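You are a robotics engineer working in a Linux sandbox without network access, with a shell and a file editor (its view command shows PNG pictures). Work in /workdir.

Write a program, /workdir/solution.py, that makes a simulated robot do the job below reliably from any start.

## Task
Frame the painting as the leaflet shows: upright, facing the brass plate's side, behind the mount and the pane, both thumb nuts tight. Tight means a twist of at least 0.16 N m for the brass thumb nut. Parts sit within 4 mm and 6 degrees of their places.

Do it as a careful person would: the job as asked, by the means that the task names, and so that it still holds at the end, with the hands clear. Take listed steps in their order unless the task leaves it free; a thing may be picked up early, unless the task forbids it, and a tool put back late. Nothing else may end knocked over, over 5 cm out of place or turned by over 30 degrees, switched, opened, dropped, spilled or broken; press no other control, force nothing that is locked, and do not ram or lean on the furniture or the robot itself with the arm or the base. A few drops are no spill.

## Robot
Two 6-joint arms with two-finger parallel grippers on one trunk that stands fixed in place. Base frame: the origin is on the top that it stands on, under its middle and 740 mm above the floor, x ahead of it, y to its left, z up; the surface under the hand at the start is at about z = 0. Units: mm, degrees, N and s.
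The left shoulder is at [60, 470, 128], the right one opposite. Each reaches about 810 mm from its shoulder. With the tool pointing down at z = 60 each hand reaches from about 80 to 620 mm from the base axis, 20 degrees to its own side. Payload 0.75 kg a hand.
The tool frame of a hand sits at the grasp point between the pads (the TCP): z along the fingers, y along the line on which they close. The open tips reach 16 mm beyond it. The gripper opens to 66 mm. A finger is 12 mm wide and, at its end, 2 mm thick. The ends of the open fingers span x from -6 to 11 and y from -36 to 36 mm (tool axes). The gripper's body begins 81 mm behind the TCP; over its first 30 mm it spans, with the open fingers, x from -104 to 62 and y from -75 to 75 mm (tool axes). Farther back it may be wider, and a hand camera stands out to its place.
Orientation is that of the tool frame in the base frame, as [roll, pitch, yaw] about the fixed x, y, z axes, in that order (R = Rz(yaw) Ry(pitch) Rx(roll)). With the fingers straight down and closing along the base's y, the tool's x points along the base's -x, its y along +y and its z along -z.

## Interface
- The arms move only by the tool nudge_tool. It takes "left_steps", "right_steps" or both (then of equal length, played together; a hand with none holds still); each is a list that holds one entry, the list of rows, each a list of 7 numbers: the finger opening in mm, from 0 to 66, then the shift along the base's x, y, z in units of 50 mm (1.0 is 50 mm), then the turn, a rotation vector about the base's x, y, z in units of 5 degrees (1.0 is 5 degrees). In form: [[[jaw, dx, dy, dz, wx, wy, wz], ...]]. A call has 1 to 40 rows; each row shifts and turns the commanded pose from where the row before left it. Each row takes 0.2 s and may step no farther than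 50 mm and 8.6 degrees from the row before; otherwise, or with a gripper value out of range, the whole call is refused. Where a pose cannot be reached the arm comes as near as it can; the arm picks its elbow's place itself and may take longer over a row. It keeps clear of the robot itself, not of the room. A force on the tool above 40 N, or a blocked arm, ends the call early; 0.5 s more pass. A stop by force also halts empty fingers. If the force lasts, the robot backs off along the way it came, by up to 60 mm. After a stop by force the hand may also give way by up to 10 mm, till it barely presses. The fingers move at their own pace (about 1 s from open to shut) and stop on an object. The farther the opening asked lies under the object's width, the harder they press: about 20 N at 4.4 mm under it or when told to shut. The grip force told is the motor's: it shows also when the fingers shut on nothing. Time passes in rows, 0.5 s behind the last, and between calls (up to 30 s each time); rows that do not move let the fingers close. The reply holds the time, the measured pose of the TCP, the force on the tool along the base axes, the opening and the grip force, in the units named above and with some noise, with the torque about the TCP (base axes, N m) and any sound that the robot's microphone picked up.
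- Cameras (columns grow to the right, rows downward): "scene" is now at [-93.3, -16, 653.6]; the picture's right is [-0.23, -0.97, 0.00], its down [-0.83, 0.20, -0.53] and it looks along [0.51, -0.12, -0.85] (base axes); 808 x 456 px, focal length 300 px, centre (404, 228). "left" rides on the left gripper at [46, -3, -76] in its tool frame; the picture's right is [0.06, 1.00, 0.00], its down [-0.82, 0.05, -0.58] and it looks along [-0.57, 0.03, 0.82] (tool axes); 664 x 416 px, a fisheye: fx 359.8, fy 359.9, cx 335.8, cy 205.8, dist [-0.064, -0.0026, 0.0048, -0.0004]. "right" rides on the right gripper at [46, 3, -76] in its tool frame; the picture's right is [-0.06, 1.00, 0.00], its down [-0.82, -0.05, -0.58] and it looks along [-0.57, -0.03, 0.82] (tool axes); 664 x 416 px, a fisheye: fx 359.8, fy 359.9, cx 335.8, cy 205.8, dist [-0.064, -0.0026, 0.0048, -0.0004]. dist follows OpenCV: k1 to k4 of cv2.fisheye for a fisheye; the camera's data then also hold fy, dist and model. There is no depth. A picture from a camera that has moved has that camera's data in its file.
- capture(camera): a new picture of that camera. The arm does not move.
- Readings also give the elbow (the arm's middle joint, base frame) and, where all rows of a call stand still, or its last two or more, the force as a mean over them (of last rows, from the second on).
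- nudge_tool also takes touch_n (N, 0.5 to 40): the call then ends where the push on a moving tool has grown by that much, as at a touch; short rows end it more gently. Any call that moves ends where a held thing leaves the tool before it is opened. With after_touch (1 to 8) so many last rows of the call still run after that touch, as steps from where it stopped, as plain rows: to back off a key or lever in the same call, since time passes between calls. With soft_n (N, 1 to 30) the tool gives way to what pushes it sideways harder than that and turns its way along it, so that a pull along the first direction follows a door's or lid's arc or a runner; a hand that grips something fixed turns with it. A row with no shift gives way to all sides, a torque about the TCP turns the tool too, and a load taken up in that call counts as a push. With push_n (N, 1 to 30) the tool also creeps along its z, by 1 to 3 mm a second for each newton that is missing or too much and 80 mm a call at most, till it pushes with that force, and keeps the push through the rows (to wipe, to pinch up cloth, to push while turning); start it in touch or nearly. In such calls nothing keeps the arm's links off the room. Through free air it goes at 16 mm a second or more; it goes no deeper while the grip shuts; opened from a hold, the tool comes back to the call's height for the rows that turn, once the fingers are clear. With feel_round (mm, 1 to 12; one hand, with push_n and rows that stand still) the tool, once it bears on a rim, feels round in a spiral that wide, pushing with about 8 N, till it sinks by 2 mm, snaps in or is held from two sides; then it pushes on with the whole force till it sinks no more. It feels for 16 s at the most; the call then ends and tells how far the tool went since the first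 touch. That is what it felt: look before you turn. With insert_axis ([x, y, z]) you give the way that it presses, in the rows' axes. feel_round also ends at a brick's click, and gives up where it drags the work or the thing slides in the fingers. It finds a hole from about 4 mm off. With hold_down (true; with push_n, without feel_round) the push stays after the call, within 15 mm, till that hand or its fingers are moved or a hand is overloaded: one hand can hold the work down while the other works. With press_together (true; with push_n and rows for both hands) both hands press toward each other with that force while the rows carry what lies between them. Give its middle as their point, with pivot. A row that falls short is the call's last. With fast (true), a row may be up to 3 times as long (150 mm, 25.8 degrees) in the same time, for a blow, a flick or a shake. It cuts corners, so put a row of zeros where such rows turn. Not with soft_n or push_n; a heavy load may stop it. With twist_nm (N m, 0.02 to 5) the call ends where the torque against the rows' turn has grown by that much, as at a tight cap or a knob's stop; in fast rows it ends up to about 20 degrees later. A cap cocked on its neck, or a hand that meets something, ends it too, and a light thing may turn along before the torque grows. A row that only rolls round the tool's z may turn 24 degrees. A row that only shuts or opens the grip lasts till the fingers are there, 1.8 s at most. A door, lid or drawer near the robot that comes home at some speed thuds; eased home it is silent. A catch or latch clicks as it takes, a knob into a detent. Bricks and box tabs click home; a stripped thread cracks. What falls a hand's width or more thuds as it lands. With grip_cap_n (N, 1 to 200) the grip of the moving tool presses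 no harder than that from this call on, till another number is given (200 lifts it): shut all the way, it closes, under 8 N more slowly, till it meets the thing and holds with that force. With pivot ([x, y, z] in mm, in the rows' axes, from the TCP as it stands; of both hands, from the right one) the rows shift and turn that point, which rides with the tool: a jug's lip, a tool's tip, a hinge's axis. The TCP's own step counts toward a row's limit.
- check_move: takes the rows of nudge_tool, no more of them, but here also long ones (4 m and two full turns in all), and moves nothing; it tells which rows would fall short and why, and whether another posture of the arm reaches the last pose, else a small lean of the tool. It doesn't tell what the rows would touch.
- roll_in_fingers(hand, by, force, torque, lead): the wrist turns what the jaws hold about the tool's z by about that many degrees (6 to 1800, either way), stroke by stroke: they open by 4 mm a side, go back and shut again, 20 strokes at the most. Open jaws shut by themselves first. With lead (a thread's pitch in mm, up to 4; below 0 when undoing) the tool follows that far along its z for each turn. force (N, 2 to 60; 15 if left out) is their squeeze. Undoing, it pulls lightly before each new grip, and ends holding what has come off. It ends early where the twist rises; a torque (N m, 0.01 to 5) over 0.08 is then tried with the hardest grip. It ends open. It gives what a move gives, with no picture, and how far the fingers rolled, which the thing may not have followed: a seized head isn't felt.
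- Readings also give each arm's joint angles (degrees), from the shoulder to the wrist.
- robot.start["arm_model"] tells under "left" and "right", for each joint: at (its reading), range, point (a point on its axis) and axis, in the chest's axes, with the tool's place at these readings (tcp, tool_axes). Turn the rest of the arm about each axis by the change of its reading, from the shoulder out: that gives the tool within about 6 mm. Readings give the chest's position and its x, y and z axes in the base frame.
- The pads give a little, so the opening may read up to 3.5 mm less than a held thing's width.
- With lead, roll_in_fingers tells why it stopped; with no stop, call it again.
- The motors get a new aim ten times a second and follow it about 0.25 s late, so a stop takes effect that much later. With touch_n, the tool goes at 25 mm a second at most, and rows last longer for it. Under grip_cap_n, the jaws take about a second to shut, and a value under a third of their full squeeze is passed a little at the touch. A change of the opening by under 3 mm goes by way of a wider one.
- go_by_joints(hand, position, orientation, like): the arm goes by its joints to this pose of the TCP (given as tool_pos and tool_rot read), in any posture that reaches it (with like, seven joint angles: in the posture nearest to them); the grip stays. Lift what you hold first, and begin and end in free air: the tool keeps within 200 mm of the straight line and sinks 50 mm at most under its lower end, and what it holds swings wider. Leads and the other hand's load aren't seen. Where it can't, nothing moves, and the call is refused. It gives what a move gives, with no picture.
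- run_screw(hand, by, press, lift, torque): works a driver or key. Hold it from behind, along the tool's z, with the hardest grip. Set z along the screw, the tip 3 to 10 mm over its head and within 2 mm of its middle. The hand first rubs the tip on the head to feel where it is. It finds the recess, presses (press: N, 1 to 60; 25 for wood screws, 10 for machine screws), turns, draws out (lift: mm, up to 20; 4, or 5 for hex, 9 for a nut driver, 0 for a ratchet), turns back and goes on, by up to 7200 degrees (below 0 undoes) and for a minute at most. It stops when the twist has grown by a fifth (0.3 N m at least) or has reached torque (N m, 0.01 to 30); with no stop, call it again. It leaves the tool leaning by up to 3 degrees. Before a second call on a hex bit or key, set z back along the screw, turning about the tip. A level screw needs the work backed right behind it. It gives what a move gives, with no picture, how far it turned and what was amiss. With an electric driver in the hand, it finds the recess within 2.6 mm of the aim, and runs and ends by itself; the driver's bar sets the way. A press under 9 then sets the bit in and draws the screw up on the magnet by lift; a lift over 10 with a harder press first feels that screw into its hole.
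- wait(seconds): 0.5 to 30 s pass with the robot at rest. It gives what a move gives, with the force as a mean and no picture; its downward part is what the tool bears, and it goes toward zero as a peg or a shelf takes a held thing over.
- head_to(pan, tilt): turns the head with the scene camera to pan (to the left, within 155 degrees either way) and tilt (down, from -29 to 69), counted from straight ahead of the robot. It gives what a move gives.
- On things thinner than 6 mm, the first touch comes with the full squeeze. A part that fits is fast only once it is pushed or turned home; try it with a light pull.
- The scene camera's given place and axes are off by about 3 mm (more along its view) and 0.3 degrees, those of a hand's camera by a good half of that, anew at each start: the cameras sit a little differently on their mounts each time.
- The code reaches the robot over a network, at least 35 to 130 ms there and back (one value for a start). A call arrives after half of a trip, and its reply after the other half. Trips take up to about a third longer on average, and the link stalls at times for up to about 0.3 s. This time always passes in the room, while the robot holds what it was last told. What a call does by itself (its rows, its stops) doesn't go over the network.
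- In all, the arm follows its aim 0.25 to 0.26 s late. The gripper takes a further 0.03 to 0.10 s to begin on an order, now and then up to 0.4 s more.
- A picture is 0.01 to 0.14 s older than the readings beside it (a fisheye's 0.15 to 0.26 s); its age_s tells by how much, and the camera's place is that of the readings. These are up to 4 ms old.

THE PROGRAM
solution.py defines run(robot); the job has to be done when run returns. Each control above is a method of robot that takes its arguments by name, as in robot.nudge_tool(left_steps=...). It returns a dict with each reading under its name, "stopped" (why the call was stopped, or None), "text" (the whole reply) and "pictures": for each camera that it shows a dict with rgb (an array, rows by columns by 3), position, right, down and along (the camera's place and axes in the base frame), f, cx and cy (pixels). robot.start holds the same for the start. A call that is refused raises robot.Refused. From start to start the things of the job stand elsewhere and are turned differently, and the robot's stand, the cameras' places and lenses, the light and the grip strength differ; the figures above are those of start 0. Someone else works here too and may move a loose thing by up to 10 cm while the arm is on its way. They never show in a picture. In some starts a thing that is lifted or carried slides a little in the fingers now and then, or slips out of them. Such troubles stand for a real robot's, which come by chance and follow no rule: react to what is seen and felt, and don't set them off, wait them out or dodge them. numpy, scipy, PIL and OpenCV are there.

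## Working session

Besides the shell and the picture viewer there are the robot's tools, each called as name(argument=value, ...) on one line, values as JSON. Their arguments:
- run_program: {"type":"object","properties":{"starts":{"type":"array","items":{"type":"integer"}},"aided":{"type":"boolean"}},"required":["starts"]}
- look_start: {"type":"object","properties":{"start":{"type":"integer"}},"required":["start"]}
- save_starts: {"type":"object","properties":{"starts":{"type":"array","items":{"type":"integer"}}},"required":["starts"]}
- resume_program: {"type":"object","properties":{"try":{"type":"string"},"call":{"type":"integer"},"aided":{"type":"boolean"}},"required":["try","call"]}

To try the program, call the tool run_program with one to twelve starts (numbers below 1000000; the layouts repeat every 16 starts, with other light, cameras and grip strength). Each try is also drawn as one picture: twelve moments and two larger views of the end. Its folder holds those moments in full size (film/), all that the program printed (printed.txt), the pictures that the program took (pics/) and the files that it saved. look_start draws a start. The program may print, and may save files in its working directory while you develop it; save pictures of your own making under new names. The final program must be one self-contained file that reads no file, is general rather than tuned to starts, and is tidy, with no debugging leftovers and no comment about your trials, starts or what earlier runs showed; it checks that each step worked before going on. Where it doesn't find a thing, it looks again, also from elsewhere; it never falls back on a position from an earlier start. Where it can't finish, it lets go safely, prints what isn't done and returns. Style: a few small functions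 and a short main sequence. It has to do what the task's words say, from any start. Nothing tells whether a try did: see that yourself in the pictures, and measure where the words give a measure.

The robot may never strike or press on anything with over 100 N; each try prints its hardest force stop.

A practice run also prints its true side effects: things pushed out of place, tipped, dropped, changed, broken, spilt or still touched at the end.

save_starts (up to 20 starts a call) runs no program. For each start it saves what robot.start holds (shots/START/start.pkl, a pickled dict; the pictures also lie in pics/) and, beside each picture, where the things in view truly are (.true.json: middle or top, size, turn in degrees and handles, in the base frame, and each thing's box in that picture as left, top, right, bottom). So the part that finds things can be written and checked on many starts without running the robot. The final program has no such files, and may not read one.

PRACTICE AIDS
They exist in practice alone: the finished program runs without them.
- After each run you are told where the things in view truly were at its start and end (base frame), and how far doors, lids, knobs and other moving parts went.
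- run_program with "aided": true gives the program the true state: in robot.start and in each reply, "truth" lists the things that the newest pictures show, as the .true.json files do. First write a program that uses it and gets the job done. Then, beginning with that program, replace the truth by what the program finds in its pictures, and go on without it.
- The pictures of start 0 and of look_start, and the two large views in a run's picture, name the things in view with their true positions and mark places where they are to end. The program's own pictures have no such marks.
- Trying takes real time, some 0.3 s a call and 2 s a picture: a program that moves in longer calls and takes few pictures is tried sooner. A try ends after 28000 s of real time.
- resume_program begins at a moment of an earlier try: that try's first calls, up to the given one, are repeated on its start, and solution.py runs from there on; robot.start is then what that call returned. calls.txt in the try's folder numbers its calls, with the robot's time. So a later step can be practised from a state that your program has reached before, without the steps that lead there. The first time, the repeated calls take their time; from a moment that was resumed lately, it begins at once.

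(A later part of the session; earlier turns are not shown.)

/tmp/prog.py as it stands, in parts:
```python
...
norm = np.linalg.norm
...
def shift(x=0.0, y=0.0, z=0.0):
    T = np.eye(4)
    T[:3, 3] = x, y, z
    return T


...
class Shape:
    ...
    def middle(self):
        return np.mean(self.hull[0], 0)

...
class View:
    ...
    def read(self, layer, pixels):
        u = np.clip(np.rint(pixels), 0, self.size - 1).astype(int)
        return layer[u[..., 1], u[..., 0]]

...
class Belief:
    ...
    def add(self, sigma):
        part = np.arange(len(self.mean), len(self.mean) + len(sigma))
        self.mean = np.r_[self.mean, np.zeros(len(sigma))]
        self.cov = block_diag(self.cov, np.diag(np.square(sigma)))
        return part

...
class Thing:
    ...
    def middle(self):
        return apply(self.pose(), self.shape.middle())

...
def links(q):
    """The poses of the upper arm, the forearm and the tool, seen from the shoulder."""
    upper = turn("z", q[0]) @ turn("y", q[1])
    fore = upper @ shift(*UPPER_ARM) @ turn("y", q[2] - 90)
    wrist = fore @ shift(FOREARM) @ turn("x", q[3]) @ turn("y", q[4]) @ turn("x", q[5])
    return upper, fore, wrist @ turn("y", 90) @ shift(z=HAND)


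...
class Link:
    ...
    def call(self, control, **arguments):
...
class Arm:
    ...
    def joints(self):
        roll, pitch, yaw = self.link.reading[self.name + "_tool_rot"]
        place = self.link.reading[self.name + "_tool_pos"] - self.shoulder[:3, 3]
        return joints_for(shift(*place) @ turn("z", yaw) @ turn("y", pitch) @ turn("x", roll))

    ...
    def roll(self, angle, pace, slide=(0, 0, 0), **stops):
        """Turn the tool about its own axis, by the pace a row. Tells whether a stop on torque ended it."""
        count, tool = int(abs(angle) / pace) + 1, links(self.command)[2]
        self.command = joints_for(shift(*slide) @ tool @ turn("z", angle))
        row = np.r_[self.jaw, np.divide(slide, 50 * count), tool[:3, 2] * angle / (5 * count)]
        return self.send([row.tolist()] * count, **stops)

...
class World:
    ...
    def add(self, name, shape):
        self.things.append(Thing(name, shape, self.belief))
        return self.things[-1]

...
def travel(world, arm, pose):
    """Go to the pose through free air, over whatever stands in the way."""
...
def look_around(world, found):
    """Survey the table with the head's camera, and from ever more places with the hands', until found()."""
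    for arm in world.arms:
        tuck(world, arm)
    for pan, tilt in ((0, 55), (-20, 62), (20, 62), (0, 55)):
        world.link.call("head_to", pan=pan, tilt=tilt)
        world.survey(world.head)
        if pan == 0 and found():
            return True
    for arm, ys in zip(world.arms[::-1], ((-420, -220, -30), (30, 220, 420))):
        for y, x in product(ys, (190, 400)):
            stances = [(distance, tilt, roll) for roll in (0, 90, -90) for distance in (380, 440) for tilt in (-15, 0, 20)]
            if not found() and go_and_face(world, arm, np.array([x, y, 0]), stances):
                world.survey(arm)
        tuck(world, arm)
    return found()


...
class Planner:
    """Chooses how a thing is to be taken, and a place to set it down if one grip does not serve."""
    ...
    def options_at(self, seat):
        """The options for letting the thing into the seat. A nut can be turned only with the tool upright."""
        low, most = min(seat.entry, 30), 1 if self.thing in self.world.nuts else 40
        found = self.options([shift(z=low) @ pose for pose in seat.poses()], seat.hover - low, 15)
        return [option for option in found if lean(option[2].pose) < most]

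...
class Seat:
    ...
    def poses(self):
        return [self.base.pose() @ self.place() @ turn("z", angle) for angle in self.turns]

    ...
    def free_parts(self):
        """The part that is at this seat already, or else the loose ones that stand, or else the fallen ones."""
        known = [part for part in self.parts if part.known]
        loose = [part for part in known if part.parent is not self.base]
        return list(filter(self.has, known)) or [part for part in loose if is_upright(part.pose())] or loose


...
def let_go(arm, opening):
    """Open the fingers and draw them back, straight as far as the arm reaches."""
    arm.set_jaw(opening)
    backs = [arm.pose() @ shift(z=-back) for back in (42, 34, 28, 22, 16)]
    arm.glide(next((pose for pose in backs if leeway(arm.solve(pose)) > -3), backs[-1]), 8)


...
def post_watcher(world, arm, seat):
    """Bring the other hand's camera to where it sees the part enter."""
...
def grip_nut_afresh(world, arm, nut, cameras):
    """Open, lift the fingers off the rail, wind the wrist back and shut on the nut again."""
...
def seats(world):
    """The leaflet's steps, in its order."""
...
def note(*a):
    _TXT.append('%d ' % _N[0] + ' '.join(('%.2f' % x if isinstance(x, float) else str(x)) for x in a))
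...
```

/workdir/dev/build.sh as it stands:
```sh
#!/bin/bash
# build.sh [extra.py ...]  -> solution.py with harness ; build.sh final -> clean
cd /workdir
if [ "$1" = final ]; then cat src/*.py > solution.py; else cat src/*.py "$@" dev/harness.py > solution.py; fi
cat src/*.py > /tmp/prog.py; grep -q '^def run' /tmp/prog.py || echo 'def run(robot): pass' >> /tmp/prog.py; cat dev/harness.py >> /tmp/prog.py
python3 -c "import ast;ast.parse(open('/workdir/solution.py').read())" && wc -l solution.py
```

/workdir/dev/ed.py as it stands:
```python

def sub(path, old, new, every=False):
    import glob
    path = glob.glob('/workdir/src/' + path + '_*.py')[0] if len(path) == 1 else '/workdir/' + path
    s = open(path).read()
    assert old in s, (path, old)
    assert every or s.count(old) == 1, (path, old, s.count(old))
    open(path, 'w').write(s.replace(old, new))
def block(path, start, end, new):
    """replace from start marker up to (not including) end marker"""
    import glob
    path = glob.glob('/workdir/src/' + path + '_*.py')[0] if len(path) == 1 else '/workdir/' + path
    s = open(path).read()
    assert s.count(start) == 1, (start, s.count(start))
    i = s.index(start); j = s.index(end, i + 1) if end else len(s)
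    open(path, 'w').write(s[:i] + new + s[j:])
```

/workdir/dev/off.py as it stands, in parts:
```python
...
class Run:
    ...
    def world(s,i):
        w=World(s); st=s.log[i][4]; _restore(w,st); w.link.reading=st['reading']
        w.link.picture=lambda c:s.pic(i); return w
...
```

```bash
cd /workdir && cat src/*.py > /tmp/clean.py && awk 'length > 120 {print FILENAME": "FNR": "length": "$0}' src/*.py; python3 -m pyflakes /tmp/clean.py 2>&1 | head; python3 - <<'E'
import ast,re,collections
s=open('/tmp/clean.py').read(); t=ast.parse(s)
names=set()
for n in ast.walk(t):
    if isinstance(n,(ast.FunctionDef,ast.ClassDef)): names.add(n.name)
    if isinstance(n,ast.Attribute) and isinstance(n.ctx,ast.Store): names.add(n.attr)
    if isinstance(n,ast.Name) and isinstance(n.ctx,ast.Store): names.add(n.id)
    if isinstance(n,ast.alias): names.add((n.asname or n.name))
c=collections.Counter(re.findall(r'\w+',s))
print([n for n in names if c[n]<2])
# unused args / locals
for f in ast.walk(t):
    if isinstance(f,ast.FunctionDef):
        loads={n.id for n in ast.walk(f) if isinstance(n,ast.Name) and isinstance(n.ctx,ast.Load)}
        st={n.id for n in ast.walk(f) if isinstance(n,ast.Name) and isinstance(n.ctx,ast.Store)}|{a.arg for a in f.args.args}
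        u=st-loads-{'_','self'}
        if u: print(f.name,u)
        if f.end_lineno-f.lineno>26: print('long',f.name,f.end_lineno-f.lineno)
E
cat dev/harness.py
```

```text
src/c_robot.py: 5: 124: ARM_FOOT = [((-x, -y, -128), (x, y, top)) for x, y, top in ((105, 50, -108), (50, 105, -108), (78, 78, -108), (55, 55, 20))]
src/e_motion.py: 133: 123:             stances = [(distance, tilt, roll) for roll in (0, 90, -90) for distance in (380, 440) for tilt in (-15, 0, 20)]
src/e_motion.py: 191: 122:         """For each way to hold the thing: its cost at the best of the poses, the arm, the grip and that pose's number."""
python3.13: No module named pyflakes
['run']
long side_shape 29
long travel 28
long search 28

# ======== DEV HARNESS
import pickle as _pk, traceback as _tb, time as _time
_LOG = []; _W = []; _N = [0]
import warnings as _wa; _wa.simplefilter('ignore', UserWarning)
np.set_printoptions(suppress=True, linewidth=220, precision=2)
def _label(w, x):
    if x is None: return None
    return x.name if isinstance(x, Arm) else w.things.index(x)
def _state(w):
    return dict(mean=w.belief.mean.copy(), cov=w.belief.cov.copy(), given=w.head.given.copy(),
                reading={k: v for k, v in w.link.reading.items() if k not in ('pictures', 'arm_model')},
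                things=[(None if t.place is None else t.place.copy(), _label(w, t.parent)) for t in w.things],
                arms=[(a.command.copy(), a.jaw, a.in_step) for a in w.arms])
def _restore(w, s):
    w.belief.mean, w.belief.cov, w.head.given = s['mean'].copy(), s['cov'].copy(), s['given'].copy()
    for t, (p, par) in zip(w.things, s['things']):
        t.place = p; t.parent = None if par is None else w.things[par] if isinstance(par, int) else w.arms[par == 'right']
    for a, x in zip(w.arms, s['arms']): a.command, a.jaw, a.in_step = x[:3]
_TXT = []
def note(*a):
    _TXT.append('%d ' % _N[0] + ' '.join(('%.2f' % x if isinstance(x, float) else str(x)) for x in a))
def _pp(T):
    return '[%.1f %.1f %.1f | %.1f %.1f %.1f]' % (*T[:3, 3], *Rotation.from_matrix(T[:3, :3]).as_euler('xyz', degrees=True))
def _wrap(cls, name, after=None, before=None):
    old = getattr(cls, name) if cls else globals().get(name)
    if old is None: return
    def new(*a, **k):
        if before: before(*a, **k)
        r = old(*a, **k)
        if after: after(r, *a, **k)
        return r
    if cls: setattr(cls, name, new)
    else: globals()[name] = new
def _after_call(r, link, control, **k):
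    _N[0] += 1
    slim = {a: b for a, b in r.items() if a != 'pictures'}
    slim['pictures'] = {c: {a: b for a, b in p.items() if a != 'rgb'} for c, p in (r.get('pictures') or {}).items()}
    _LOG.append((_N[0], control, k, slim, _state(_W[0]) if control != 'nudge_tool' else [(a.command.copy(), a.joints()) for a in _W[0].arms]))
    if control == 'capture': note('capture', k['camera'])
    elif control == 'nudge_tool':
        a = _W[0].arms['right_steps' in k]
        note('  move', a.name[0], len(k[a.name + '_steps'][0]), 't', r['t'], _pp(a.pose()), 'lag', a.joints() - a.command, 'w', a.opening(), 'Tz %.2f' % (links(a.joints())[2][:3, 2] @ r[a.name + '_ft_torque']),
             r['stopped'] or '', *[l for l in r['text'].split('\n') if any(x in l.lower() for x in ('sound', 'reach', 'heard', 'thud', 'click', 'crack', 'left the'))])
    else: note(control, k, r['stopped'], r['text'][:400].split('\nt:')[0] if control not in ('head_to', 'go_by_joints') else '')
_FITS = []
def _after_fit(f, w, view, thing, *a):
    _FITS.append('%s%s:%.2f' % (getattr(view.camera, 'name', 'h')[0], w.things.index(thing) if thing in w.things else 'F', f.quality))
def _after_track(r, w, views, focus, *a, **k):
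    c = apply(focus.pose(), np.mean(focus.shape.hull[0], 0))
    T = [t for t in _LOG[-1][3].get('truth', []) if t['name'].split()[-1] == focus.name.split()[-1]]
    t = min(T, key=lambda t: norm(t['centre'] - c)) if T else None
    note('   =', r, _short(focus), 'mid', c.round(1), *(['TRUE', t['centre'], int(t['yaw']), t['tilt']] if t else []),
         *(['inhand', _pp(inverse(focus.parent.pose()) @ focus.pose())] if isinstance(focus.parent, Arm) else []), 'Q', *[x.split(':')[0][0] + x[-3:] for x in _FITS])
    _FITS.clear()
def _flush(*a, **k):
    if _FITS: note('    fits', *[x for x in _FITS if not x.endswith('0.00')])
    _FITS.clear()
def _short(x):
    if isinstance(x, Thing): return '%s%d' % (x.name, _W[0].things.index(x)) + (_pp(x.pose()) if x.known else '')
    if isinstance(x, (Arm, Seat)): return x.name
    if isinstance(x, Grip): return 'grip' + _pp(x.pose)
    if isinstance(x, np.ndarray) and x.shape == (4, 4): return _pp(x)
    if isinstance(x, Fit): return 'q%.2f' % x.quality
    if isinstance(x, (tuple, list)): return '(' + ' '.join(map(_short, x)) + ')'
    if isinstance(x, (float, np.floating)): return '%.2f' % x
    if isinstance(x, (int, bool, str, np.bool_)) or x is None: return str(x)
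    return ''
def _trace(cls, name):
    _wrap(cls, name, lambda r, *a, **k: note('<', name, _short(r), *[_short(x) for x in a if isinstance(x, Thing)]), lambda *a, **k: note('>', name, *map(_short, a)))
def _install():
    _wrap(World, '__init__', before=lambda w, r: _W.insert(0, w))
    _wrap(Link, 'call', _after_call)
    _wrap(World, 'fit', _after_fit)
    _trace(World, 'search'); _trace(Planner, 'choose')
    _wrap(World, 'track', _after_track, _flush); _wrap(World, 'look', _flush); _wrap(None, 'calibrate', _flush); _trace(Thing, 'forget'); _trace(Seat, 'holds')
    _wrap(World, 'confirm', lambda r, w, v, t: note('   confirm', r, t.name, float(colour_score(v[0], t.shape, t.pose(), v[0].free)[0]) if t.shape.tints else ''))
    for n in _TRACED: _trace(None, n)
    Trouble.__init__ = lambda s, m: (Exception.__init__(s, m), note('TROUBLE', m))[0]
_TRACED = 'look_again look_at_fallen lose calibrate pick insert put_down tighten fill line_up lower free_hands set_aside'.split()
_run = run
def run(robot):
    _install(); t0 = _time.process_time()
    try: _run(robot)
    except Exception: note(_tb.format_exc()); print(_tb.format_exc()[-300:])
    finally:
        if _W:
            for t in _W[0].things: note('END', _short(t))
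            _LOG.append((_N[0] + 1, 'end', {}, {}, _state(_W[0])))
        print('calls', _N[0], 'cpu %.0f' % (_time.process_time() - t0), 'troubles', sum('TROUBLE' in x for x in _TXT))
        _pk.dump(_LOG, open('log.pkl', 'wb')); open('trace.txt', 'w').write('\n'.join(_TXT) + '\n')
```

```bash
cd /workdir/dev && python3 - <<'E'
from ed import *
sub('c','''ARM_FOOT = [((-x, -y, -128), (x, y, top)) for x, y, top in ((105, 50, -108), (50, 105, -108), (78, 78, -108), (55, 55, 20))]''',
'''ARM_FOOT = [((-x, -y, -128), (x, y, top))
            for x, y, top in ((105, 50, -108), (50, 105, -108), (78, 78, -108), (55, 55, 20))]''')
sub('e','''            stances = [(distance, tilt, roll) for roll in (0, 90, -90) for distance in (380, 440) for tilt in (-15, 0, 20)]
''','')
sub('e','''    for arm, ys in zip(world.arms[::-1], ((-420''','''    stances = [(distance, tilt, roll) for roll in (0, 90, -90) for distance in (380, 440) for tilt in (-15, 0, 20)]
    for arm, ys in zip(world.arms[::-1], ((-420''')
sub('e','''"""For each way to hold the thing: its cost at the best of the poses, the arm, the grip and that pose's number."""''','''"""For each way to hold the thing: its cost at the best of the poses, the arm, the grip, the pose's number."""''')
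E
cd /workdir && awk 'length > 120 {print FILENAME": "FNR": "length": "$0}' src/*.py; dev/build.sh final && cp -r src dev/src_026
```

```text
1862 solution.py
```

run_program(starts=[200,201,202,203,204,205,206,207,208,209,210,211])

```text
start 200: the program ran to its end; ended at 1146 s after 599 calls; force stops 0; side effects: none; picture: runs/026_start200/film.png
truly, at the start (base frame, mm): grooved frame side middle [95.0, -146.0, 52.0], turned -94.0 degrees; grooved frame side middle [226.0, -182.0, 52.0], turned -17.0 degrees; wheat field painting middle [216.0, 282.0, 65.0], turned -125.0 degrees; cream window mount middle [306.0, 218.0, 65.0], turned -125.0 degrees; clear pane middle [261.0, 250.0, 65.0], turned -125.0 degrees; frame top rail middle [326.0, -267.0, 11.0], turned 80.0 degrees; brass thumb nut middle [151.0, -272.0, 11.0], turned -101.0 degrees; brass thumb nut middle [215.0, -471.0, 11.0], turned 107.0 degrees; slate plinth middle [280.0, 0.0, 83.0], turned -90.0 degrees; leaflet middle [518.0, -255.0, 133.0], turned -84.0 degrees; slotted block middle [261.0, 250.0, 15.0], turned -125.0 degrees
truly, at the end (base frame, mm): grooved frame side middle [281.0, -82.0, 88.0], turned -90.0 degrees; grooved frame side middle [279.0, 84.0, 88.0], turned 92.0 degrees; wheat field painting middle [289.0, 2.0, 87.0], turned -89.0 degrees; cream window mount middle [280.0, 0.0, 87.0], turned -89.0 degrees; clear pane middle [270.0, 1.0, 87.0], turned -89.0 degrees; frame top rail middle [280.0, 0.0, 145.0], turned 91.0 degrees; brass thumb nut middle [281.0, -85.0, 166.0], turned -136.0 degrees; brass thumb nut middle [279.0, 87.0, 166.0], turned 116.0 degrees; slotted block middle [261.0, 250.0, 15.0], turned -125.0 degrees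; leaflet middle [518.0, -255.0, 133.0], turned -84.0 degrees
The painting is framed.

start 201: the program ran to its end; ended at 1137 s after 599 calls; force stops 0; side effects: none; picture: runs/026_start201/film.png
truly, at the start (base frame, mm): grooved frame side middle [236.0, -163.0, 52.0], turned 16.0 degrees; grooved frame side middle [195.0, -264.0, 52.0], turned -116.0 degrees; wheat field painting middle [115.0, 247.0, 65.0], turned -67.0 degrees; cream window mount middle [216.0, 290.0, 65.0], turned -67.0 degrees; clear pane middle [165.0, 268.0, 65.0], turned -67.0 degrees; frame top rail middle [103.0, -135.0, 11.0], turned -90.0 degrees; brass thumb nut middle [170.0, -368.0, 11.0], turned -31.0 degrees; brass thumb nut middle [298.0, -417.0, 11.0], turned 143.0 degrees; slate plinth middle [280.0, 0.0, 83.0], turned -90.0 degrees; leaflet middle [451.0, -372.0, 133.0], turned -87.0 degrees; slotted block middle [165.0, 268.0, 15.0], turned -67.0 degrees
truly, at the end (base frame, mm): grooved frame side middle [281.0, 83.0, 88.0], turned 93.0 degrees; grooved frame side middle [287.0, -83.0, 88.0], turned -90.0 degrees; wheat field painting middle [293.0, 1.0, 87.0], turned -88.0 degrees; cream window mount middle [284.0, 1.0, 87.0], turned -88.0 degrees; clear pane middle [275.0, 0.0, 87.0], turned -88.0 degrees; frame top rail middle [284.0, 0.0, 145.0], turned -88.0 degrees; brass thumb nut middle [281.0, 86.0, 166.0], turned 173.0 degrees; brass thumb nut middle [287.0, -86.0, 166.0], turned -172.0 degrees; leaflet middle [451.0, -372.0, 133.0], turned -87.0 degrees; slotted block middle [165.0, 268.0, 15.0], turned -67.0 degrees
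The painting is framed.

start 202: the program ran to its end; ended at 1313 s after 666 calls; force stops 0; side effects: none; picture: runs/026_start202/film.png
truly, at the start (base frame, mm): grooved frame side middle [377.0, -119.0, 52.0], turned 112.0 degrees; grooved frame side middle [170.0, -140.0, 52.0], turned -90.0 degrees; wheat field painting middle [251.0, 419.0, 65.0], turned -125.0 degrees; cream window mount middle [341.0, 357.0, 65.0], turned -125.0 degrees; clear pane middle [296.0, 388.0, 65.0], turned -125.0 degrees; frame top rail middle [462.0, 37.0, 11.0], turned 85.0 degrees; brass thumb nut middle [370.0, -299.0, 11.0], turned -121.0 degrees; brass thumb nut middle [401.0, -222.0, 11.0], turned -29.0 degrees; slate plinth middle [330.0, 100.0, 83.0], turned -90.0 degrees; slotted block middle [296.0, 388.0, 15.0], turned -125.0 degrees; leaflet middle [611.0, -243.0, 133.0], turned -89.0 degrees
truly, at the end (base frame, mm): grooved frame side middle [329.0, 177.0, 88.0], turned 90.0 degrees; grooved frame side middle [325.0, 12.0, 88.0], turned -93.0 degrees; wheat field painting middle [336.0, 95.0, 87.0], turned -91.0 degrees; cream window mount middle [327.0, 95.0, 87.0], turned -91.0 degrees; clear pane middle [318.0, 95.0, 87.0], turned -91.0 degrees; frame top rail middle [327.0, 94.0, 145.0], turned 89.0 degrees; brass thumb nut middle [329.0, 181.0, 166.0], turned -95.0 degrees; brass thumb nut middle [325.0, 9.0, 166.0], turned 168.0 degrees; slotted block middle [296.0, 388.0, 15.0], turned -125.0 degrees
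left thumb nut: the thumb nut is not seen on its rod
The painting is framed.

start 203: the program ran to its end; ended at 1228 s after 642 calls; force stops 0; side effects: none; picture: runs/026_start203/film.png
truly, at the start (base frame, mm): grooved frame side middle [340.0, -267.0, 52.0], turned 174.0 degrees; grooved frame side middle [295.0, -266.0, 52.0], turned 6.0 degrees; wheat field painting middle [312.0, 203.0, 65.0], turned -65.0 degrees; cream window mount middle [411.0, 251.0, 65.0], turned -65.0 degrees; clear pane middle [361.0, 227.0, 65.0], turned -65.0 degrees; frame top rail middle [109.0, -150.0, 11.0], turned -50.0 degrees; brass thumb nut middle [339.0, -359.0, 11.0], turned -83.0 degrees; brass thumb nut middle [201.0, -388.0, 11.0], turned 103.0 degrees; slate plinth middle [330.0, -50.0, 83.0], turned -90.0 degrees; slotted block middle [361.0, 227.0, 15.0], turned -65.0 degrees; leaflet middle [572.0, -319.0, 133.0], turned -81.0 degrees
truly, at the end (base frame, mm): grooved frame side middle [330.0, -123.0, 88.0], turned -90.0 degrees; grooved frame side middle [331.0, 43.0, 88.0], turned 90.0 degrees; wheat field painting middle [339.0, -41.0, 87.0], turned -90.0 degrees; cream window mount middle [330.0, -41.0, 87.0], turned -90.0 degrees; clear pane middle [320.0, -41.0, 87.0], turned -90.0 degrees; frame top rail middle [330.0, -40.0, 145.0], turned -90.0 degrees; brass thumb nut middle [330.0, -126.0, 166.0], turned 70.0 degrees; brass thumb nut middle [331.0, 46.0, 166.0], turned -66.0 degrees; slotted block middle [361.0, 227.0, 15.0], turned -65.0 degrees; leaflet middle [572.0, -319.0, 133.0], turned -81.0 degrees
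right side: the right arm was stopped in row 9 (right hand): the held thing left the tool; the commanded pose is now the measured one
right side: the fingers do not hold the side
The painting is framed.

start 204: the program ran to its end; ended at 1455 s after 704 calls; force stops 0; side effects: none; picture: runs/026_start204/film.png
truly, at the start (base frame, mm): grooved frame side middle [109.0, -153.0, 52.0], turned -22.0 degrees; grooved frame side middle [247.0, -226.0, 52.0], turned -16.0 degrees; wheat field painting middle [166.0, 230.0, 65.0], turned -53.0 degrees; cream window mount middle [254.0, 296.0, 65.0], turned -53.0 degrees; clear pane middle [210.0, 263.0, 65.0], turned -53.0 degrees; frame top rail middle [356.0, -351.0, 11.0], turned 57.0 degrees; brass thumb nut middle [157.0, -235.0, 11.0], turned -72.0 degrees; brass thumb nut middle [235.0, -374.0, 11.0], turned -9.0 degrees; slotted block middle [210.0, 263.0, 15.0], turned -53.0 degrees; slate plinth middle [280.0, 0.0, 83.0], turned -90.0 degrees; leaflet middle [559.0, -348.0, 133.0], turned -91.0 degrees
truly, at the end (base frame, mm): grooved frame side middle [280.0, -81.0, 88.0], turned -92.0 degrees; grooved frame side middle [280.0, 84.0, 88.0], turned 92.0 degrees; wheat field painting middle [290.0, 1.0, 87.0], turned -90.0 degrees; cream window mount middle [280.0, 2.0, 87.0], turned -90.0 degrees; clear pane middle [271.0, 2.0, 87.0], turned -90.0 degrees; frame top rail middle [280.0, 1.0, 145.0], turned 90.0 degrees; brass thumb nut middle [280.0, 88.0, 166.0], turned -45.0 degrees; brass thumb nut middle [280.0, -84.0, 166.0], turned 13.0 degrees; slotted block middle [210.0, 263.0, 15.0], turned -53.0 degrees; leaflet middle [559.0, -348.0, 133.0], turned -91.0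 degrees
right side: the fingers do not hold the side
right thumb nut: the right arm was stopped in row 8 (right hand): the held thing left the tool; the commanded pose is now the measured one
left thumb nut: the fingers do not hold the thumb nut
The painting is framed.

start 205: the program ran to its end; ended at 1253 s after 650 calls; force stops 0; side effects: none; picture: runs/026_start205/film.png
truly, at the start (base frame, mm): grooved frame side middle [143.0, -132.0, 52.0], turned -167.0 degrees; grooved frame side middle [159.0, -237.0, 52.0], turned 113.0 degrees; wheat field painting middle [312.0, 360.0, 65.0], turned -119.0 degrees; cream window mount middle [408.0, 306.0, 65.0], turned -119.0 degrees; clear pane middle [360.0, 333.0, 65.0], turned -119.0 degrees; frame top rail middle [301.0, -187.0, 11.0], turned -79.0 degrees; brass thumb nut middle [284.0, -359.0, 11.0], turned -91.0 degrees; brass thumb nut middle [249.0, -503.0, 11.0], turned 119.0 degrees; slotted block middle [360.0, 333.0, 15.0], turned -119.0 degrees; slate plinth middle [230.0, 50.0, 83.0], turned -90.0 degrees; leaflet middle [510.0, -326.0, 133.0], turned -91.0 degrees
truly, at the end (base frame, mm): grooved frame side middle [229.0, 130.0, 88.0], turned 94.0 degrees; grooved frame side middle [237.0, -35.0, 88.0], turned -88.0 degrees; wheat field painting middle [242.0, 48.0, 87.0], turned -87.0 degrees; cream window mount middle [233.0, 47.0, 87.0], turned -87.0 degrees; clear pane middle [224.0, 46.0, 87.0], turned -87.0 degrees; frame top rail middle [233.0, 48.0, 145.0], turned 93.0 degrees; brass thumb nut middle [237.0, -39.0, 166.0], turned -59.0 degrees; brass thumb nut middle [229.0, 133.0, 166.0], turned 161.0 degrees; slotted block middle [360.0,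 333.0, 15.0], turned -119.0 degrees; leaflet middle [510.0, -326.0, 133.0], turned -91.0 degrees
left side: the right arm does not reach
The painting is framed.

start 206: the program ran to its end; ended at 1162 s after 621 calls; force stops 0; side effects: none; picture: runs/026_start206/film.png
truly, at the start (base frame, mm): grooved frame side middle [173.0, -84.0, 52.0], turned -5.0 degrees; grooved frame side middle [179.0, -235.0, 52.0], turned 56.0 degrees; wheat field painting middle [164.0, 305.0, 65.0], turned -98.0 degrees; cream window mount middle [273.0, 289.0, 65.0], turned -98.0 degrees; clear pane middle [219.0, 297.0, 65.0], turned -98.0 degrees; frame top rail middle [299.0, -253.0, 11.0], turned 71.0 degrees; brass thumb nut middle [147.0, -367.0, 11.0], turned -129.0 degrees; brass thumb nut middle [356.0, -405.0, 11.0], turned -93.0 degrees; slate plinth middle [280.0, 0.0, 83.0], turned -90.0 degrees; slotted block middle [219.0, 297.0, 15.0], turned -98.0 degrees; leaflet middle [498.0, -391.0, 133.0], turned -91.0 degrees
truly, at the end (base frame, mm): grooved frame side middle [279.0, 84.0, 88.0], turned 90.0 degrees; grooved frame side middle [278.0, -81.0, 88.0], turned -90.0 degrees; wheat field painting middle [288.0, 2.0, 87.0], turned -90.0 degrees; cream window mount middle [278.0, 3.0, 87.0], turned -90.0 degrees; clear pane middle [268.0, 3.0, 87.0], turned -90.0 degrees; frame top rail middle [279.0, 1.0, 145.0], turned 90.0 degrees; brass thumb nut middle [279.0, 87.0, 166.0], turned 91.0 degrees; brass thumb nut middle [279.0, -85.0, 166.0], turned -130.0 degrees; leaflet middle [498.0, -391.0, 133.0], turned -91.0 degrees; slotted block middle [219.0, 297.0, 15.0], turned -98.0 degrees
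The painting is framed.

start 207: the program ran to its end; ended at 1264 s after 654 calls; force stops 0; side effects: none; picture: runs/026_start207/film.png
truly, at the start (base frame, mm): grooved frame side middle [233.0, -210.0, 52.0], turned 99.0 degrees; grooved frame side middle [155.0, -297.0, 52.0], turned 8.0 degrees; wheat field painting middle [98.0, 265.0, 65.0], turned -83.0 degrees; cream window mount middle [207.0, 278.0, 65.0], turned -83.0 degrees; clear pane middle [153.0, 271.0, 65.0], turned -83.0 degrees; frame top rail middle [339.0, -258.0, 11.0], turned -103.0 degrees; brass thumb nut middle [192.0, -373.0, 11.0], turned -59.0 degrees; brass thumb nut middle [293.0, -501.0, 11.0], turned -4.0 degrees; slate plinth middle [280.0, 0.0, 83.0], turned -90.0 degrees; leaflet middle [547.0, -361.0, 133.0], turned -93.0 degrees; slotted block middle [153.0, 271.0, 15.0], turned -83.0 degrees
truly, at the end (base frame, mm): grooved frame side middle [282.0, 86.0, 88.0], turned 90.0 degrees; grooved frame side middle [279.0, -79.0, 88.0], turned -91.0 degrees; wheat field painting middle [290.0, 3.0, 87.0], turned -91.0 degrees; cream window mount middle [281.0, 3.0, 87.0], turned -91.0 degrees; clear pane middle [271.0, 3.0, 87.0], turned -91.0 degrees; frame top rail middle [281.0, 3.0, 145.0], turned -91.0 degrees; brass thumb nut middle [282.0, 89.0, 166.0], turned 43.0 degrees; brass thumb nut middle [279.0, -83.0, 166.0], turned 86.0 degrees; slotted block middle [153.0, 271.0, 15.0], turned -83.0 degrees; leaflet middle [547.0, -361.0, 133.0], turned -93.0 degrees
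The painting is framed.

start 208: the program ran to its end; ended at 1160 s after 613 calls; force stops 0; side effects: none; picture: runs/026_start208/film.png
truly, at the start (base frame, mm): grooved frame side middle [234.0, -77.0, 52.0], turned 4.0 degrees; grooved frame side middle [134.0, -86.0, 52.0], turned 125.0 degrees; wheat field painting middle [362.0, 295.0, 65.0], turned -112.0 degrees; cream window mount middle [464.0, 254.0, 65.0], turned -112.0 degrees; clear pane middle [413.0, 274.0, 65.0], turned -112.0 degrees; frame top rail middle [257.0, -374.0, 11.0], turned -5.0 degrees; brass thumb nut middle [165.0, -209.0, 11.0], turned -72.0 degrees; brass thumb nut middle [366.0, -454.0, 11.0], turned 168.0 degrees; slate plinth middle [330.0, 50.0, 83.0], turned -90.0 degrees; slotted block middle [413.0, 274.0, 15.0], turned -112.0 degrees; leaflet middle [597.0, -237.0, 133.0], turned -98.0 degrees
truly, at the end (base frame, mm): grooved frame side middle [326.0, -35.0, 88.0], turned -90.0 degrees; grooved frame side middle [326.0, 130.0, 88.0], turned 91.0 degrees; wheat field painting middle [336.0, 47.0, 87.0], turned -90.0 degrees; cream window mount middle [326.0, 48.0, 87.0], turned -90.0 degrees; clear pane middle [316.0, 48.0, 87.0], turned -90.0 degrees; frame top rail middle [326.0, 48.0, 145.0], turned -90.0 degrees; brass thumb nut middle [326.0, 133.0, 166.0], turned -32.0 degrees; brass thumb nut middle [326.0, -39.0, 166.0], turned 84.0 degrees; slotted block middle [413.0, 274.0, 15.0], turned -112.0 degrees
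The painting is framed.

start 209: the program ran to its end; ended at 1353 s after 676 calls; force stops 0; side effects: none; picture: runs/026_start209/film.png
truly, at the start (base frame, mm): grooved frame side middle [160.0, -69.0, 52.0], turned 175.0 degrees; grooved frame side middle [278.0, -171.0, 52.0], turned 43.0 degrees; wheat field painting middle [266.0, 307.0, 65.0], turned -67.0 degrees; cream window mount middle [367.0, 351.0, 65.0], turned -67.0 degrees; clear pane middle [316.0, 329.0, 65.0], turned -67.0 degrees; frame top rail middle [179.0, 80.0, 11.0], turned -105.0 degrees; brass thumb nut middle [275.0, -288.0, 11.0], turned -116.0 degrees; brass thumb nut middle [360.0, -423.0, 11.0], turned -131.0 degrees; slate plinth middle [330.0, 100.0, 83.0], turned -90.0 degrees; slotted block middle [316.0, 329.0, 15.0], turned -67.0 degrees; leaflet middle [546.0, -280.0, 133.0], turned -106.0 degrees
truly, at the end (base frame, mm): grooved frame side middle [329.0, 180.0, 88.0], turned 91.0 degrees; grooved frame side middle [326.0, 15.0, 88.0], turned -93.0 degrees; wheat field painting middle [337.0, 98.0, 87.0], turned -91.0 degrees; cream window mount middle [327.0, 98.0, 87.0], turned -91.0 degrees; clear pane middle [318.0, 97.0, 87.0], turned -91.0 degrees; frame top rail middle [327.0, 98.0, 145.0], turned -91.0 degrees; brass thumb nut middle [329.0, 183.0, 166.0], turned -153.0 degrees; brass thumb nut middle [326.0, 11.0, 166.0], turned 91.0 degrees; slotted block middle [316.0, 329.0, 15.0], turned -67.0 degrees; leaflet middle [546.0, -280.0, 133.0], turned -106.0 degrees
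The painting is framed.

start 210: the program ran to its end; ended at 1179 s after 597 calls; force stops 0; side effects: none; picture: runs/026_start210/film.png
truly, at the start (base frame, mm): grooved frame side middle [284.0, -225.0, 52.0], turned 1.0 degrees; grooved frame side middle [300.0, -342.0, 52.0], turned 12.0 degrees; wheat field painting middle [230.0, 229.0, 65.0], turned -53.0 degrees; cream window mount middle [318.0, 295.0, 65.0], turned -53.0 degrees; clear pane middle [274.0, 262.0, 65.0], turned -53.0 degrees; frame top rail middle [390.0, -292.0, 11.0], turned -76.0 degrees; brass thumb nut middle [182.0, -265.0, 11.0], turned -16.0 degrees; brass thumb nut middle [234.0, -396.0, 11.0], turned -86.0 degrees; slate plinth middle [330.0, -50.0, 83.0], turned -90.0 degrees; slotted block middle [274.0, 262.0, 15.0], turned -53.0 degrees; leaflet middle [603.0, -388.0, 133.0], turned -95.0 degrees
truly, at the end (base frame, mm): grooved frame side middle [332.0, 37.0, 88.0], turned 91.0 degrees; grooved frame side middle [330.0, -129.0, 88.0], turned -92.0 degrees; wheat field painting middle [341.0, -47.0, 87.0], turned -91.0 degrees; cream window mount middle [331.0, -47.0, 87.0], turned -91.0 degrees; clear pane middle [322.0, -46.0, 87.0], turned -91.0 degrees; frame top rail middle [331.0, -46.0, 145.0], turned 89.0 degrees; brass thumb nut middle [329.0, -131.0, 166.0], turned -47.0 degrees; brass thumb nut middle [332.0, 41.0, 166.0], turned 112.0 degrees; slotted block middle [274.0, 262.0, 15.0], turned -53.0 degrees; leaflet middle [603.0, -388.0, 133.0], turned -95.0 degrees
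The painting is framed.

start 211: the program ran to its end; ended at 1108 s after 554 calls; force stops 0; side effects: none; picture: runs/026_start211/film.png
truly, at the start (base frame, mm): grooved frame side middle [203.0, -187.0, 52.0], turned 155.0 degrees; grooved frame side middle [126.0, -151.0, 52.0], turned 17.0 degrees; wheat field painting middle [167.0, 294.0, 65.0], turned -121.0 degrees; cream window mount middle [261.0, 237.0, 65.0], turned -121.0 degrees; clear pane middle [214.0, 265.0, 65.0], turned -121.0 degrees; frame top rail middle [346.0, -315.0, 11.0], turned 105.0 degrees; brass thumb nut middle [201.0, -321.0, 11.0], turned -80.0 degrees; brass thumb nut middle [191.0, -397.0, 11.0], turned 104.0 degrees; slate plinth middle [280.0, 0.0, 83.0], turned -90.0 degrees; leaflet middle [525.0, -235.0, 133.0], turned -89.0 degrees; slotted block middle [214.0, 265.0, 15.0], turned -121.0 degrees
truly, at the end (base frame, mm): grooved frame side middle [278.0, -83.0, 88.0], turned -92.0 degrees; grooved frame side middle [280.0, 83.0, 88.0], turned 91.0 degrees; wheat field painting middle [288.0, 0.0, 87.0], turned -91.0 degrees; cream window mount middle [279.0, 0.0, 87.0], turned -91.0 degrees; clear pane middle [270.0, 0.0, 87.0], turned -91.0 degrees; frame top rail middle [279.0, 0.0, 145.0], turned -91.0 degrees; brass thumb nut middle [278.0, -86.0, 166.0], turned -46.0 degrees; brass thumb nut middle [280.0, 86.0, 166.0], turned -41.0 degrees; slotted block middle [214.0, 265.0, 15.0], turned -121.0 degrees; leaflet middle [525.0, -235.0, 133.0], turned -89.0 degrees
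The painting is framed.
```

View /workdir/runs/026_start204/film.png

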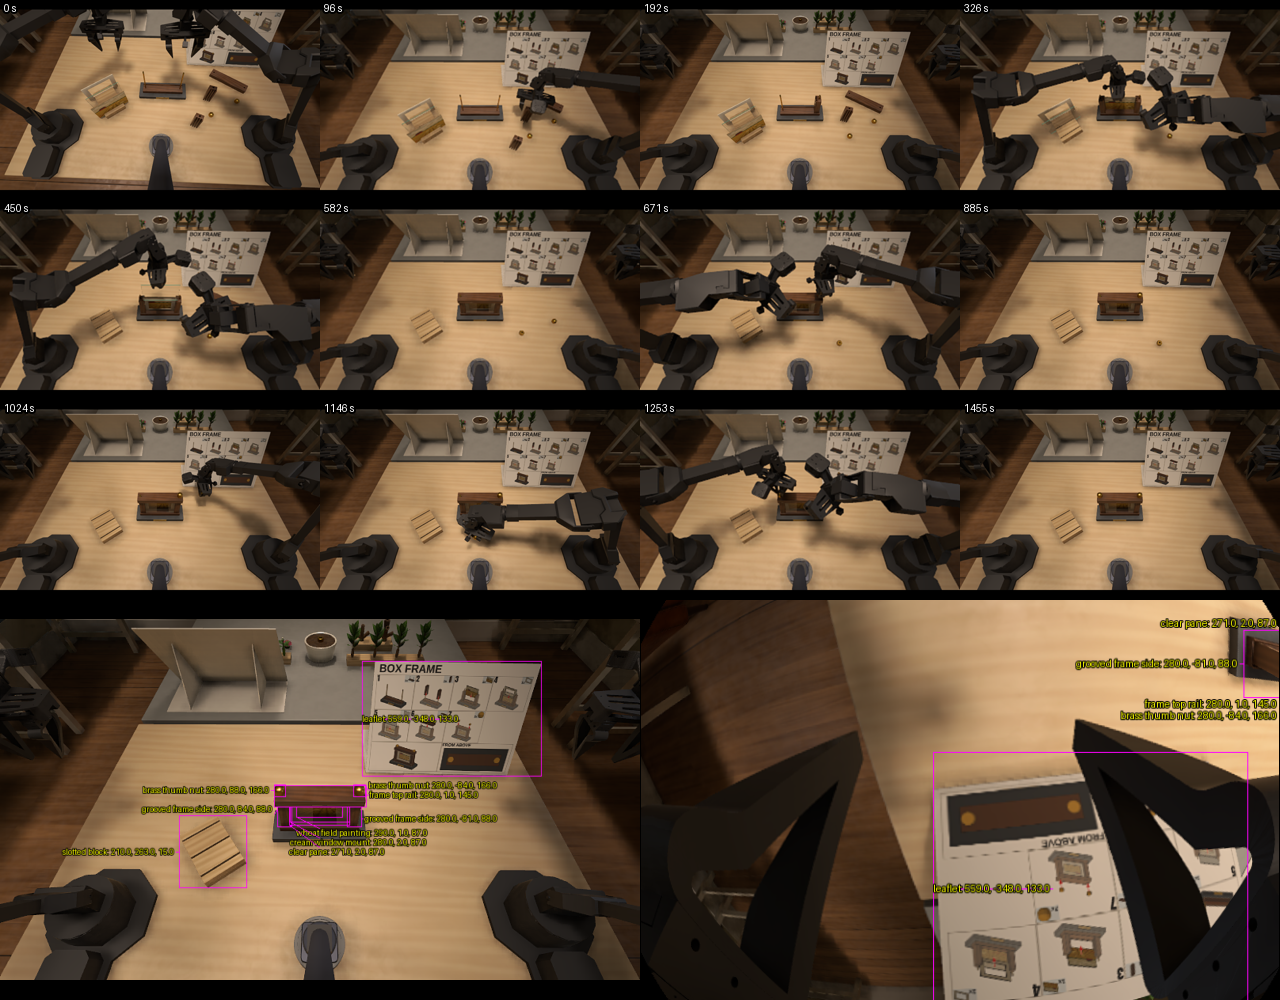

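```bash
cd /workdir; ls runs/026_start204 runs/026_start204/film; head -c 1500 runs/026_start204/calls.txt; grep -n "left the tool\|thud\|crack" runs/026_start*/calls.txt | cut -c1-260 | head -20
```

```text
runs/026_start204:
calls.txt
film
film.png
pics
printed.txt
solution.py

runs/026_start204/film:
00_0s.png
01_96s.png
02_192s.png
03_326s.png
04_450s.png
05_582s.png
06_671s.png
07_885s.png
08_1024s.png
09_1146s.png
10_1253s.png
11_1455s.png
1 0.8 s go_by_joints
2 4.0 s nudge_tool
3 7.4 s nudge_tool
4 8.2 s go_by_joints
5 11.5 s nudge_tool
6 15.3 s nudge_tool
7 16.5 s head_to
8 16.5 s capture
9 31.1 s nudge_tool
10 31.1 s capture
11 31.3 s capture
12 35.7 s nudge_tool
13 35.7 s capture
14 43.2 s nudge_tool
15 43.2 s capture
16 46.7 s nudge_tool
17 46.8 s capture
18 52.5 s nudge_tool
19 58.1 s nudge_tool
20 58.2 s capture
21 58.4 s capture
22 62.8 s nudge_tool
23 62.8 s capture
24 70.3 s nudge_tool
25 70.4 s capture
26 73.9 s nudge_tool
27 73.9 s capture
28 80.2 s nudge_tool
29 81.3 s head_to
30 81.3 s capture
31 89.6 s nudge_tool
32 89.6 s capture
33 92.8 s nudge_tool
34 92.9 s capture
35 95.5 s nudge_tool
36 96.7 s nudge_tool
37 97.9 s nudge_tool
38 99.0 s nudge_tool
39 100.2 s nudge_tool
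40 101.8 s nudge_tool
41 103.9 s nudge_tool
42 105.3 s nudge_tool
43 107.5 s nudge_tool
44 114.3 s nudge_tool
45 115.4 s head_to
46 115.5 s capture
47 129.3 s nudge_tool
48 129.4 s capture
49 132.4 s nudge_tool
50 132.4 s capture
51 135.0 s nudge_tool
52 136.2 s nudge_tool
53 137.7 s nudge_tool
54 139.9 s nudge_tool
55 140.0 s capture
56 140.0 s capture
57 145.8 s nudge_tool
58 152.9 s nudge_tool
59 152.9 s capture
60 153.0 s capture
61 155.9 s nudge_tool
62 156.0 s capture
63 156.1 s capture
64 160.5 s nudge_tool
65 160.5 s capture
66 160.6 s capture
67 163.7 s nudge_tool
68 163.7 s capture
69 166.5 s nudge_tool
70 166.5 s capture
71 169.1 s nudge_tool
72 169.1 s capture
73 171.7 s nudge_tool
74 171.8 s capture
75 173.7 s nudg
```

```bash
cd /workdir && ls runs/026_start200/pics | tail -8; python3 - <<'E'
import glob,cv2,numpy as np
T=[]
for n in range(200,212):
    f=sorted(glob.glob(f'/workdir/runs/026_start{n}/pics/*.png'))
    im=cv2.imread(f[-2]); im=cv2.resize(im[0:330,130:530],(360,297))
    im=np.clip(255*(im/255.)**0.7,0,255).astype(np.uint8)
    cv2.putText(im,f'{n} '+f[-2].split('/')[-1],(4,14),0,0.45,(0,255,255),1); T.append(im)
cv2.imwrite('/tmp/m026.png',np.vstack([np.hstack(T[i:i+4]) for i in (0,4,8)]))
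E
```

```text
628_right.json
628_right.png
629_left.json
629_left.png
638_right.json
638_right.png
639_left.json
639_left.png
```

View /tmp/m026.png

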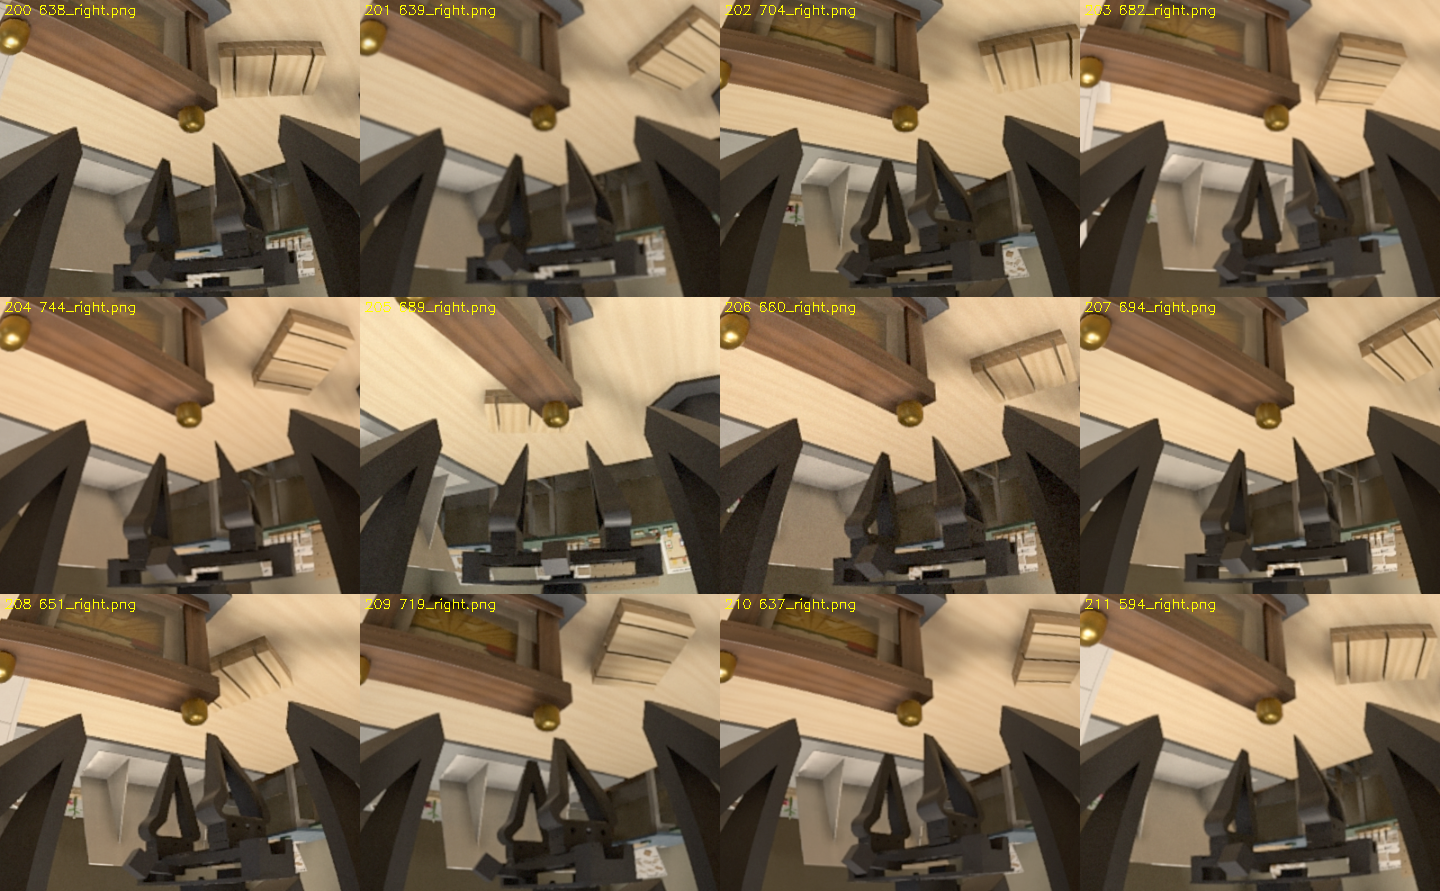

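```bash
cd /workdir && cat > dev/x_audit.py <<'E'

# ======== practice-only audit: at what torque does each nut move again?
_stand_clear = stand_clear
def stand_clear(world, seat):
    _stand_clear(world, seat)
    if not seat.done or getattr(world, 'audited', 0): return True
    world.audited = 1
    for s in seats(world)[-2:]:
        nut = s.free_parts()[0]
        _, arm, grip, number = Planner(world, nut).options_at(s)[0]
        arm.jaw = grip.opening
        travel(world, arm, shift(z=s.entry + 24) @ s.poses()[number] @ grip.pose)
        cameras = post_watcher(world, arm, s) + [arm]
        def tz(): return float(links(arm.joints())[2][:3, 2] @ world.link.reading[arm.name + '_ft_torque'])
        def yaws():
            T = world.link.call('capture', camera=getattr(cameras[0], 'name', 'scene'))['truth']
            n = min((t for t in T if 'nut' in t['name']), key=lambda t: norm(t['centre'] - nut.middle()))
            return n['yaw'] - [t['yaw'] for t in T if 'rail' in t['name']][0]
        free = []
        for _ in range(4): arm.roll(3, 1.5); free.append(tz())
        grip_nut_afresh(world, arm, nut, cameras)
        y0 = yaws(); out = []
        for _ in range(16):
            arm.roll(2.5, 1.5); d = (yaws() - y0 + 180) % 360 - 180
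            out.append('%.2f:%d' % (np.mean(free[1:]) - tz(), -d))
            if abs(d) >= 4: break
        note('AUDIT', s.name, 'grip', world.link.reading[arm.name + '_gripper_force'], 'free %.2f' % np.mean(free[1:]), *out)
        let_go(arm, 48)
        _stand_clear(world, seat)
    return True
E
dev/build.sh dev/x_audit.py
```

```text
1983 solution.py
```

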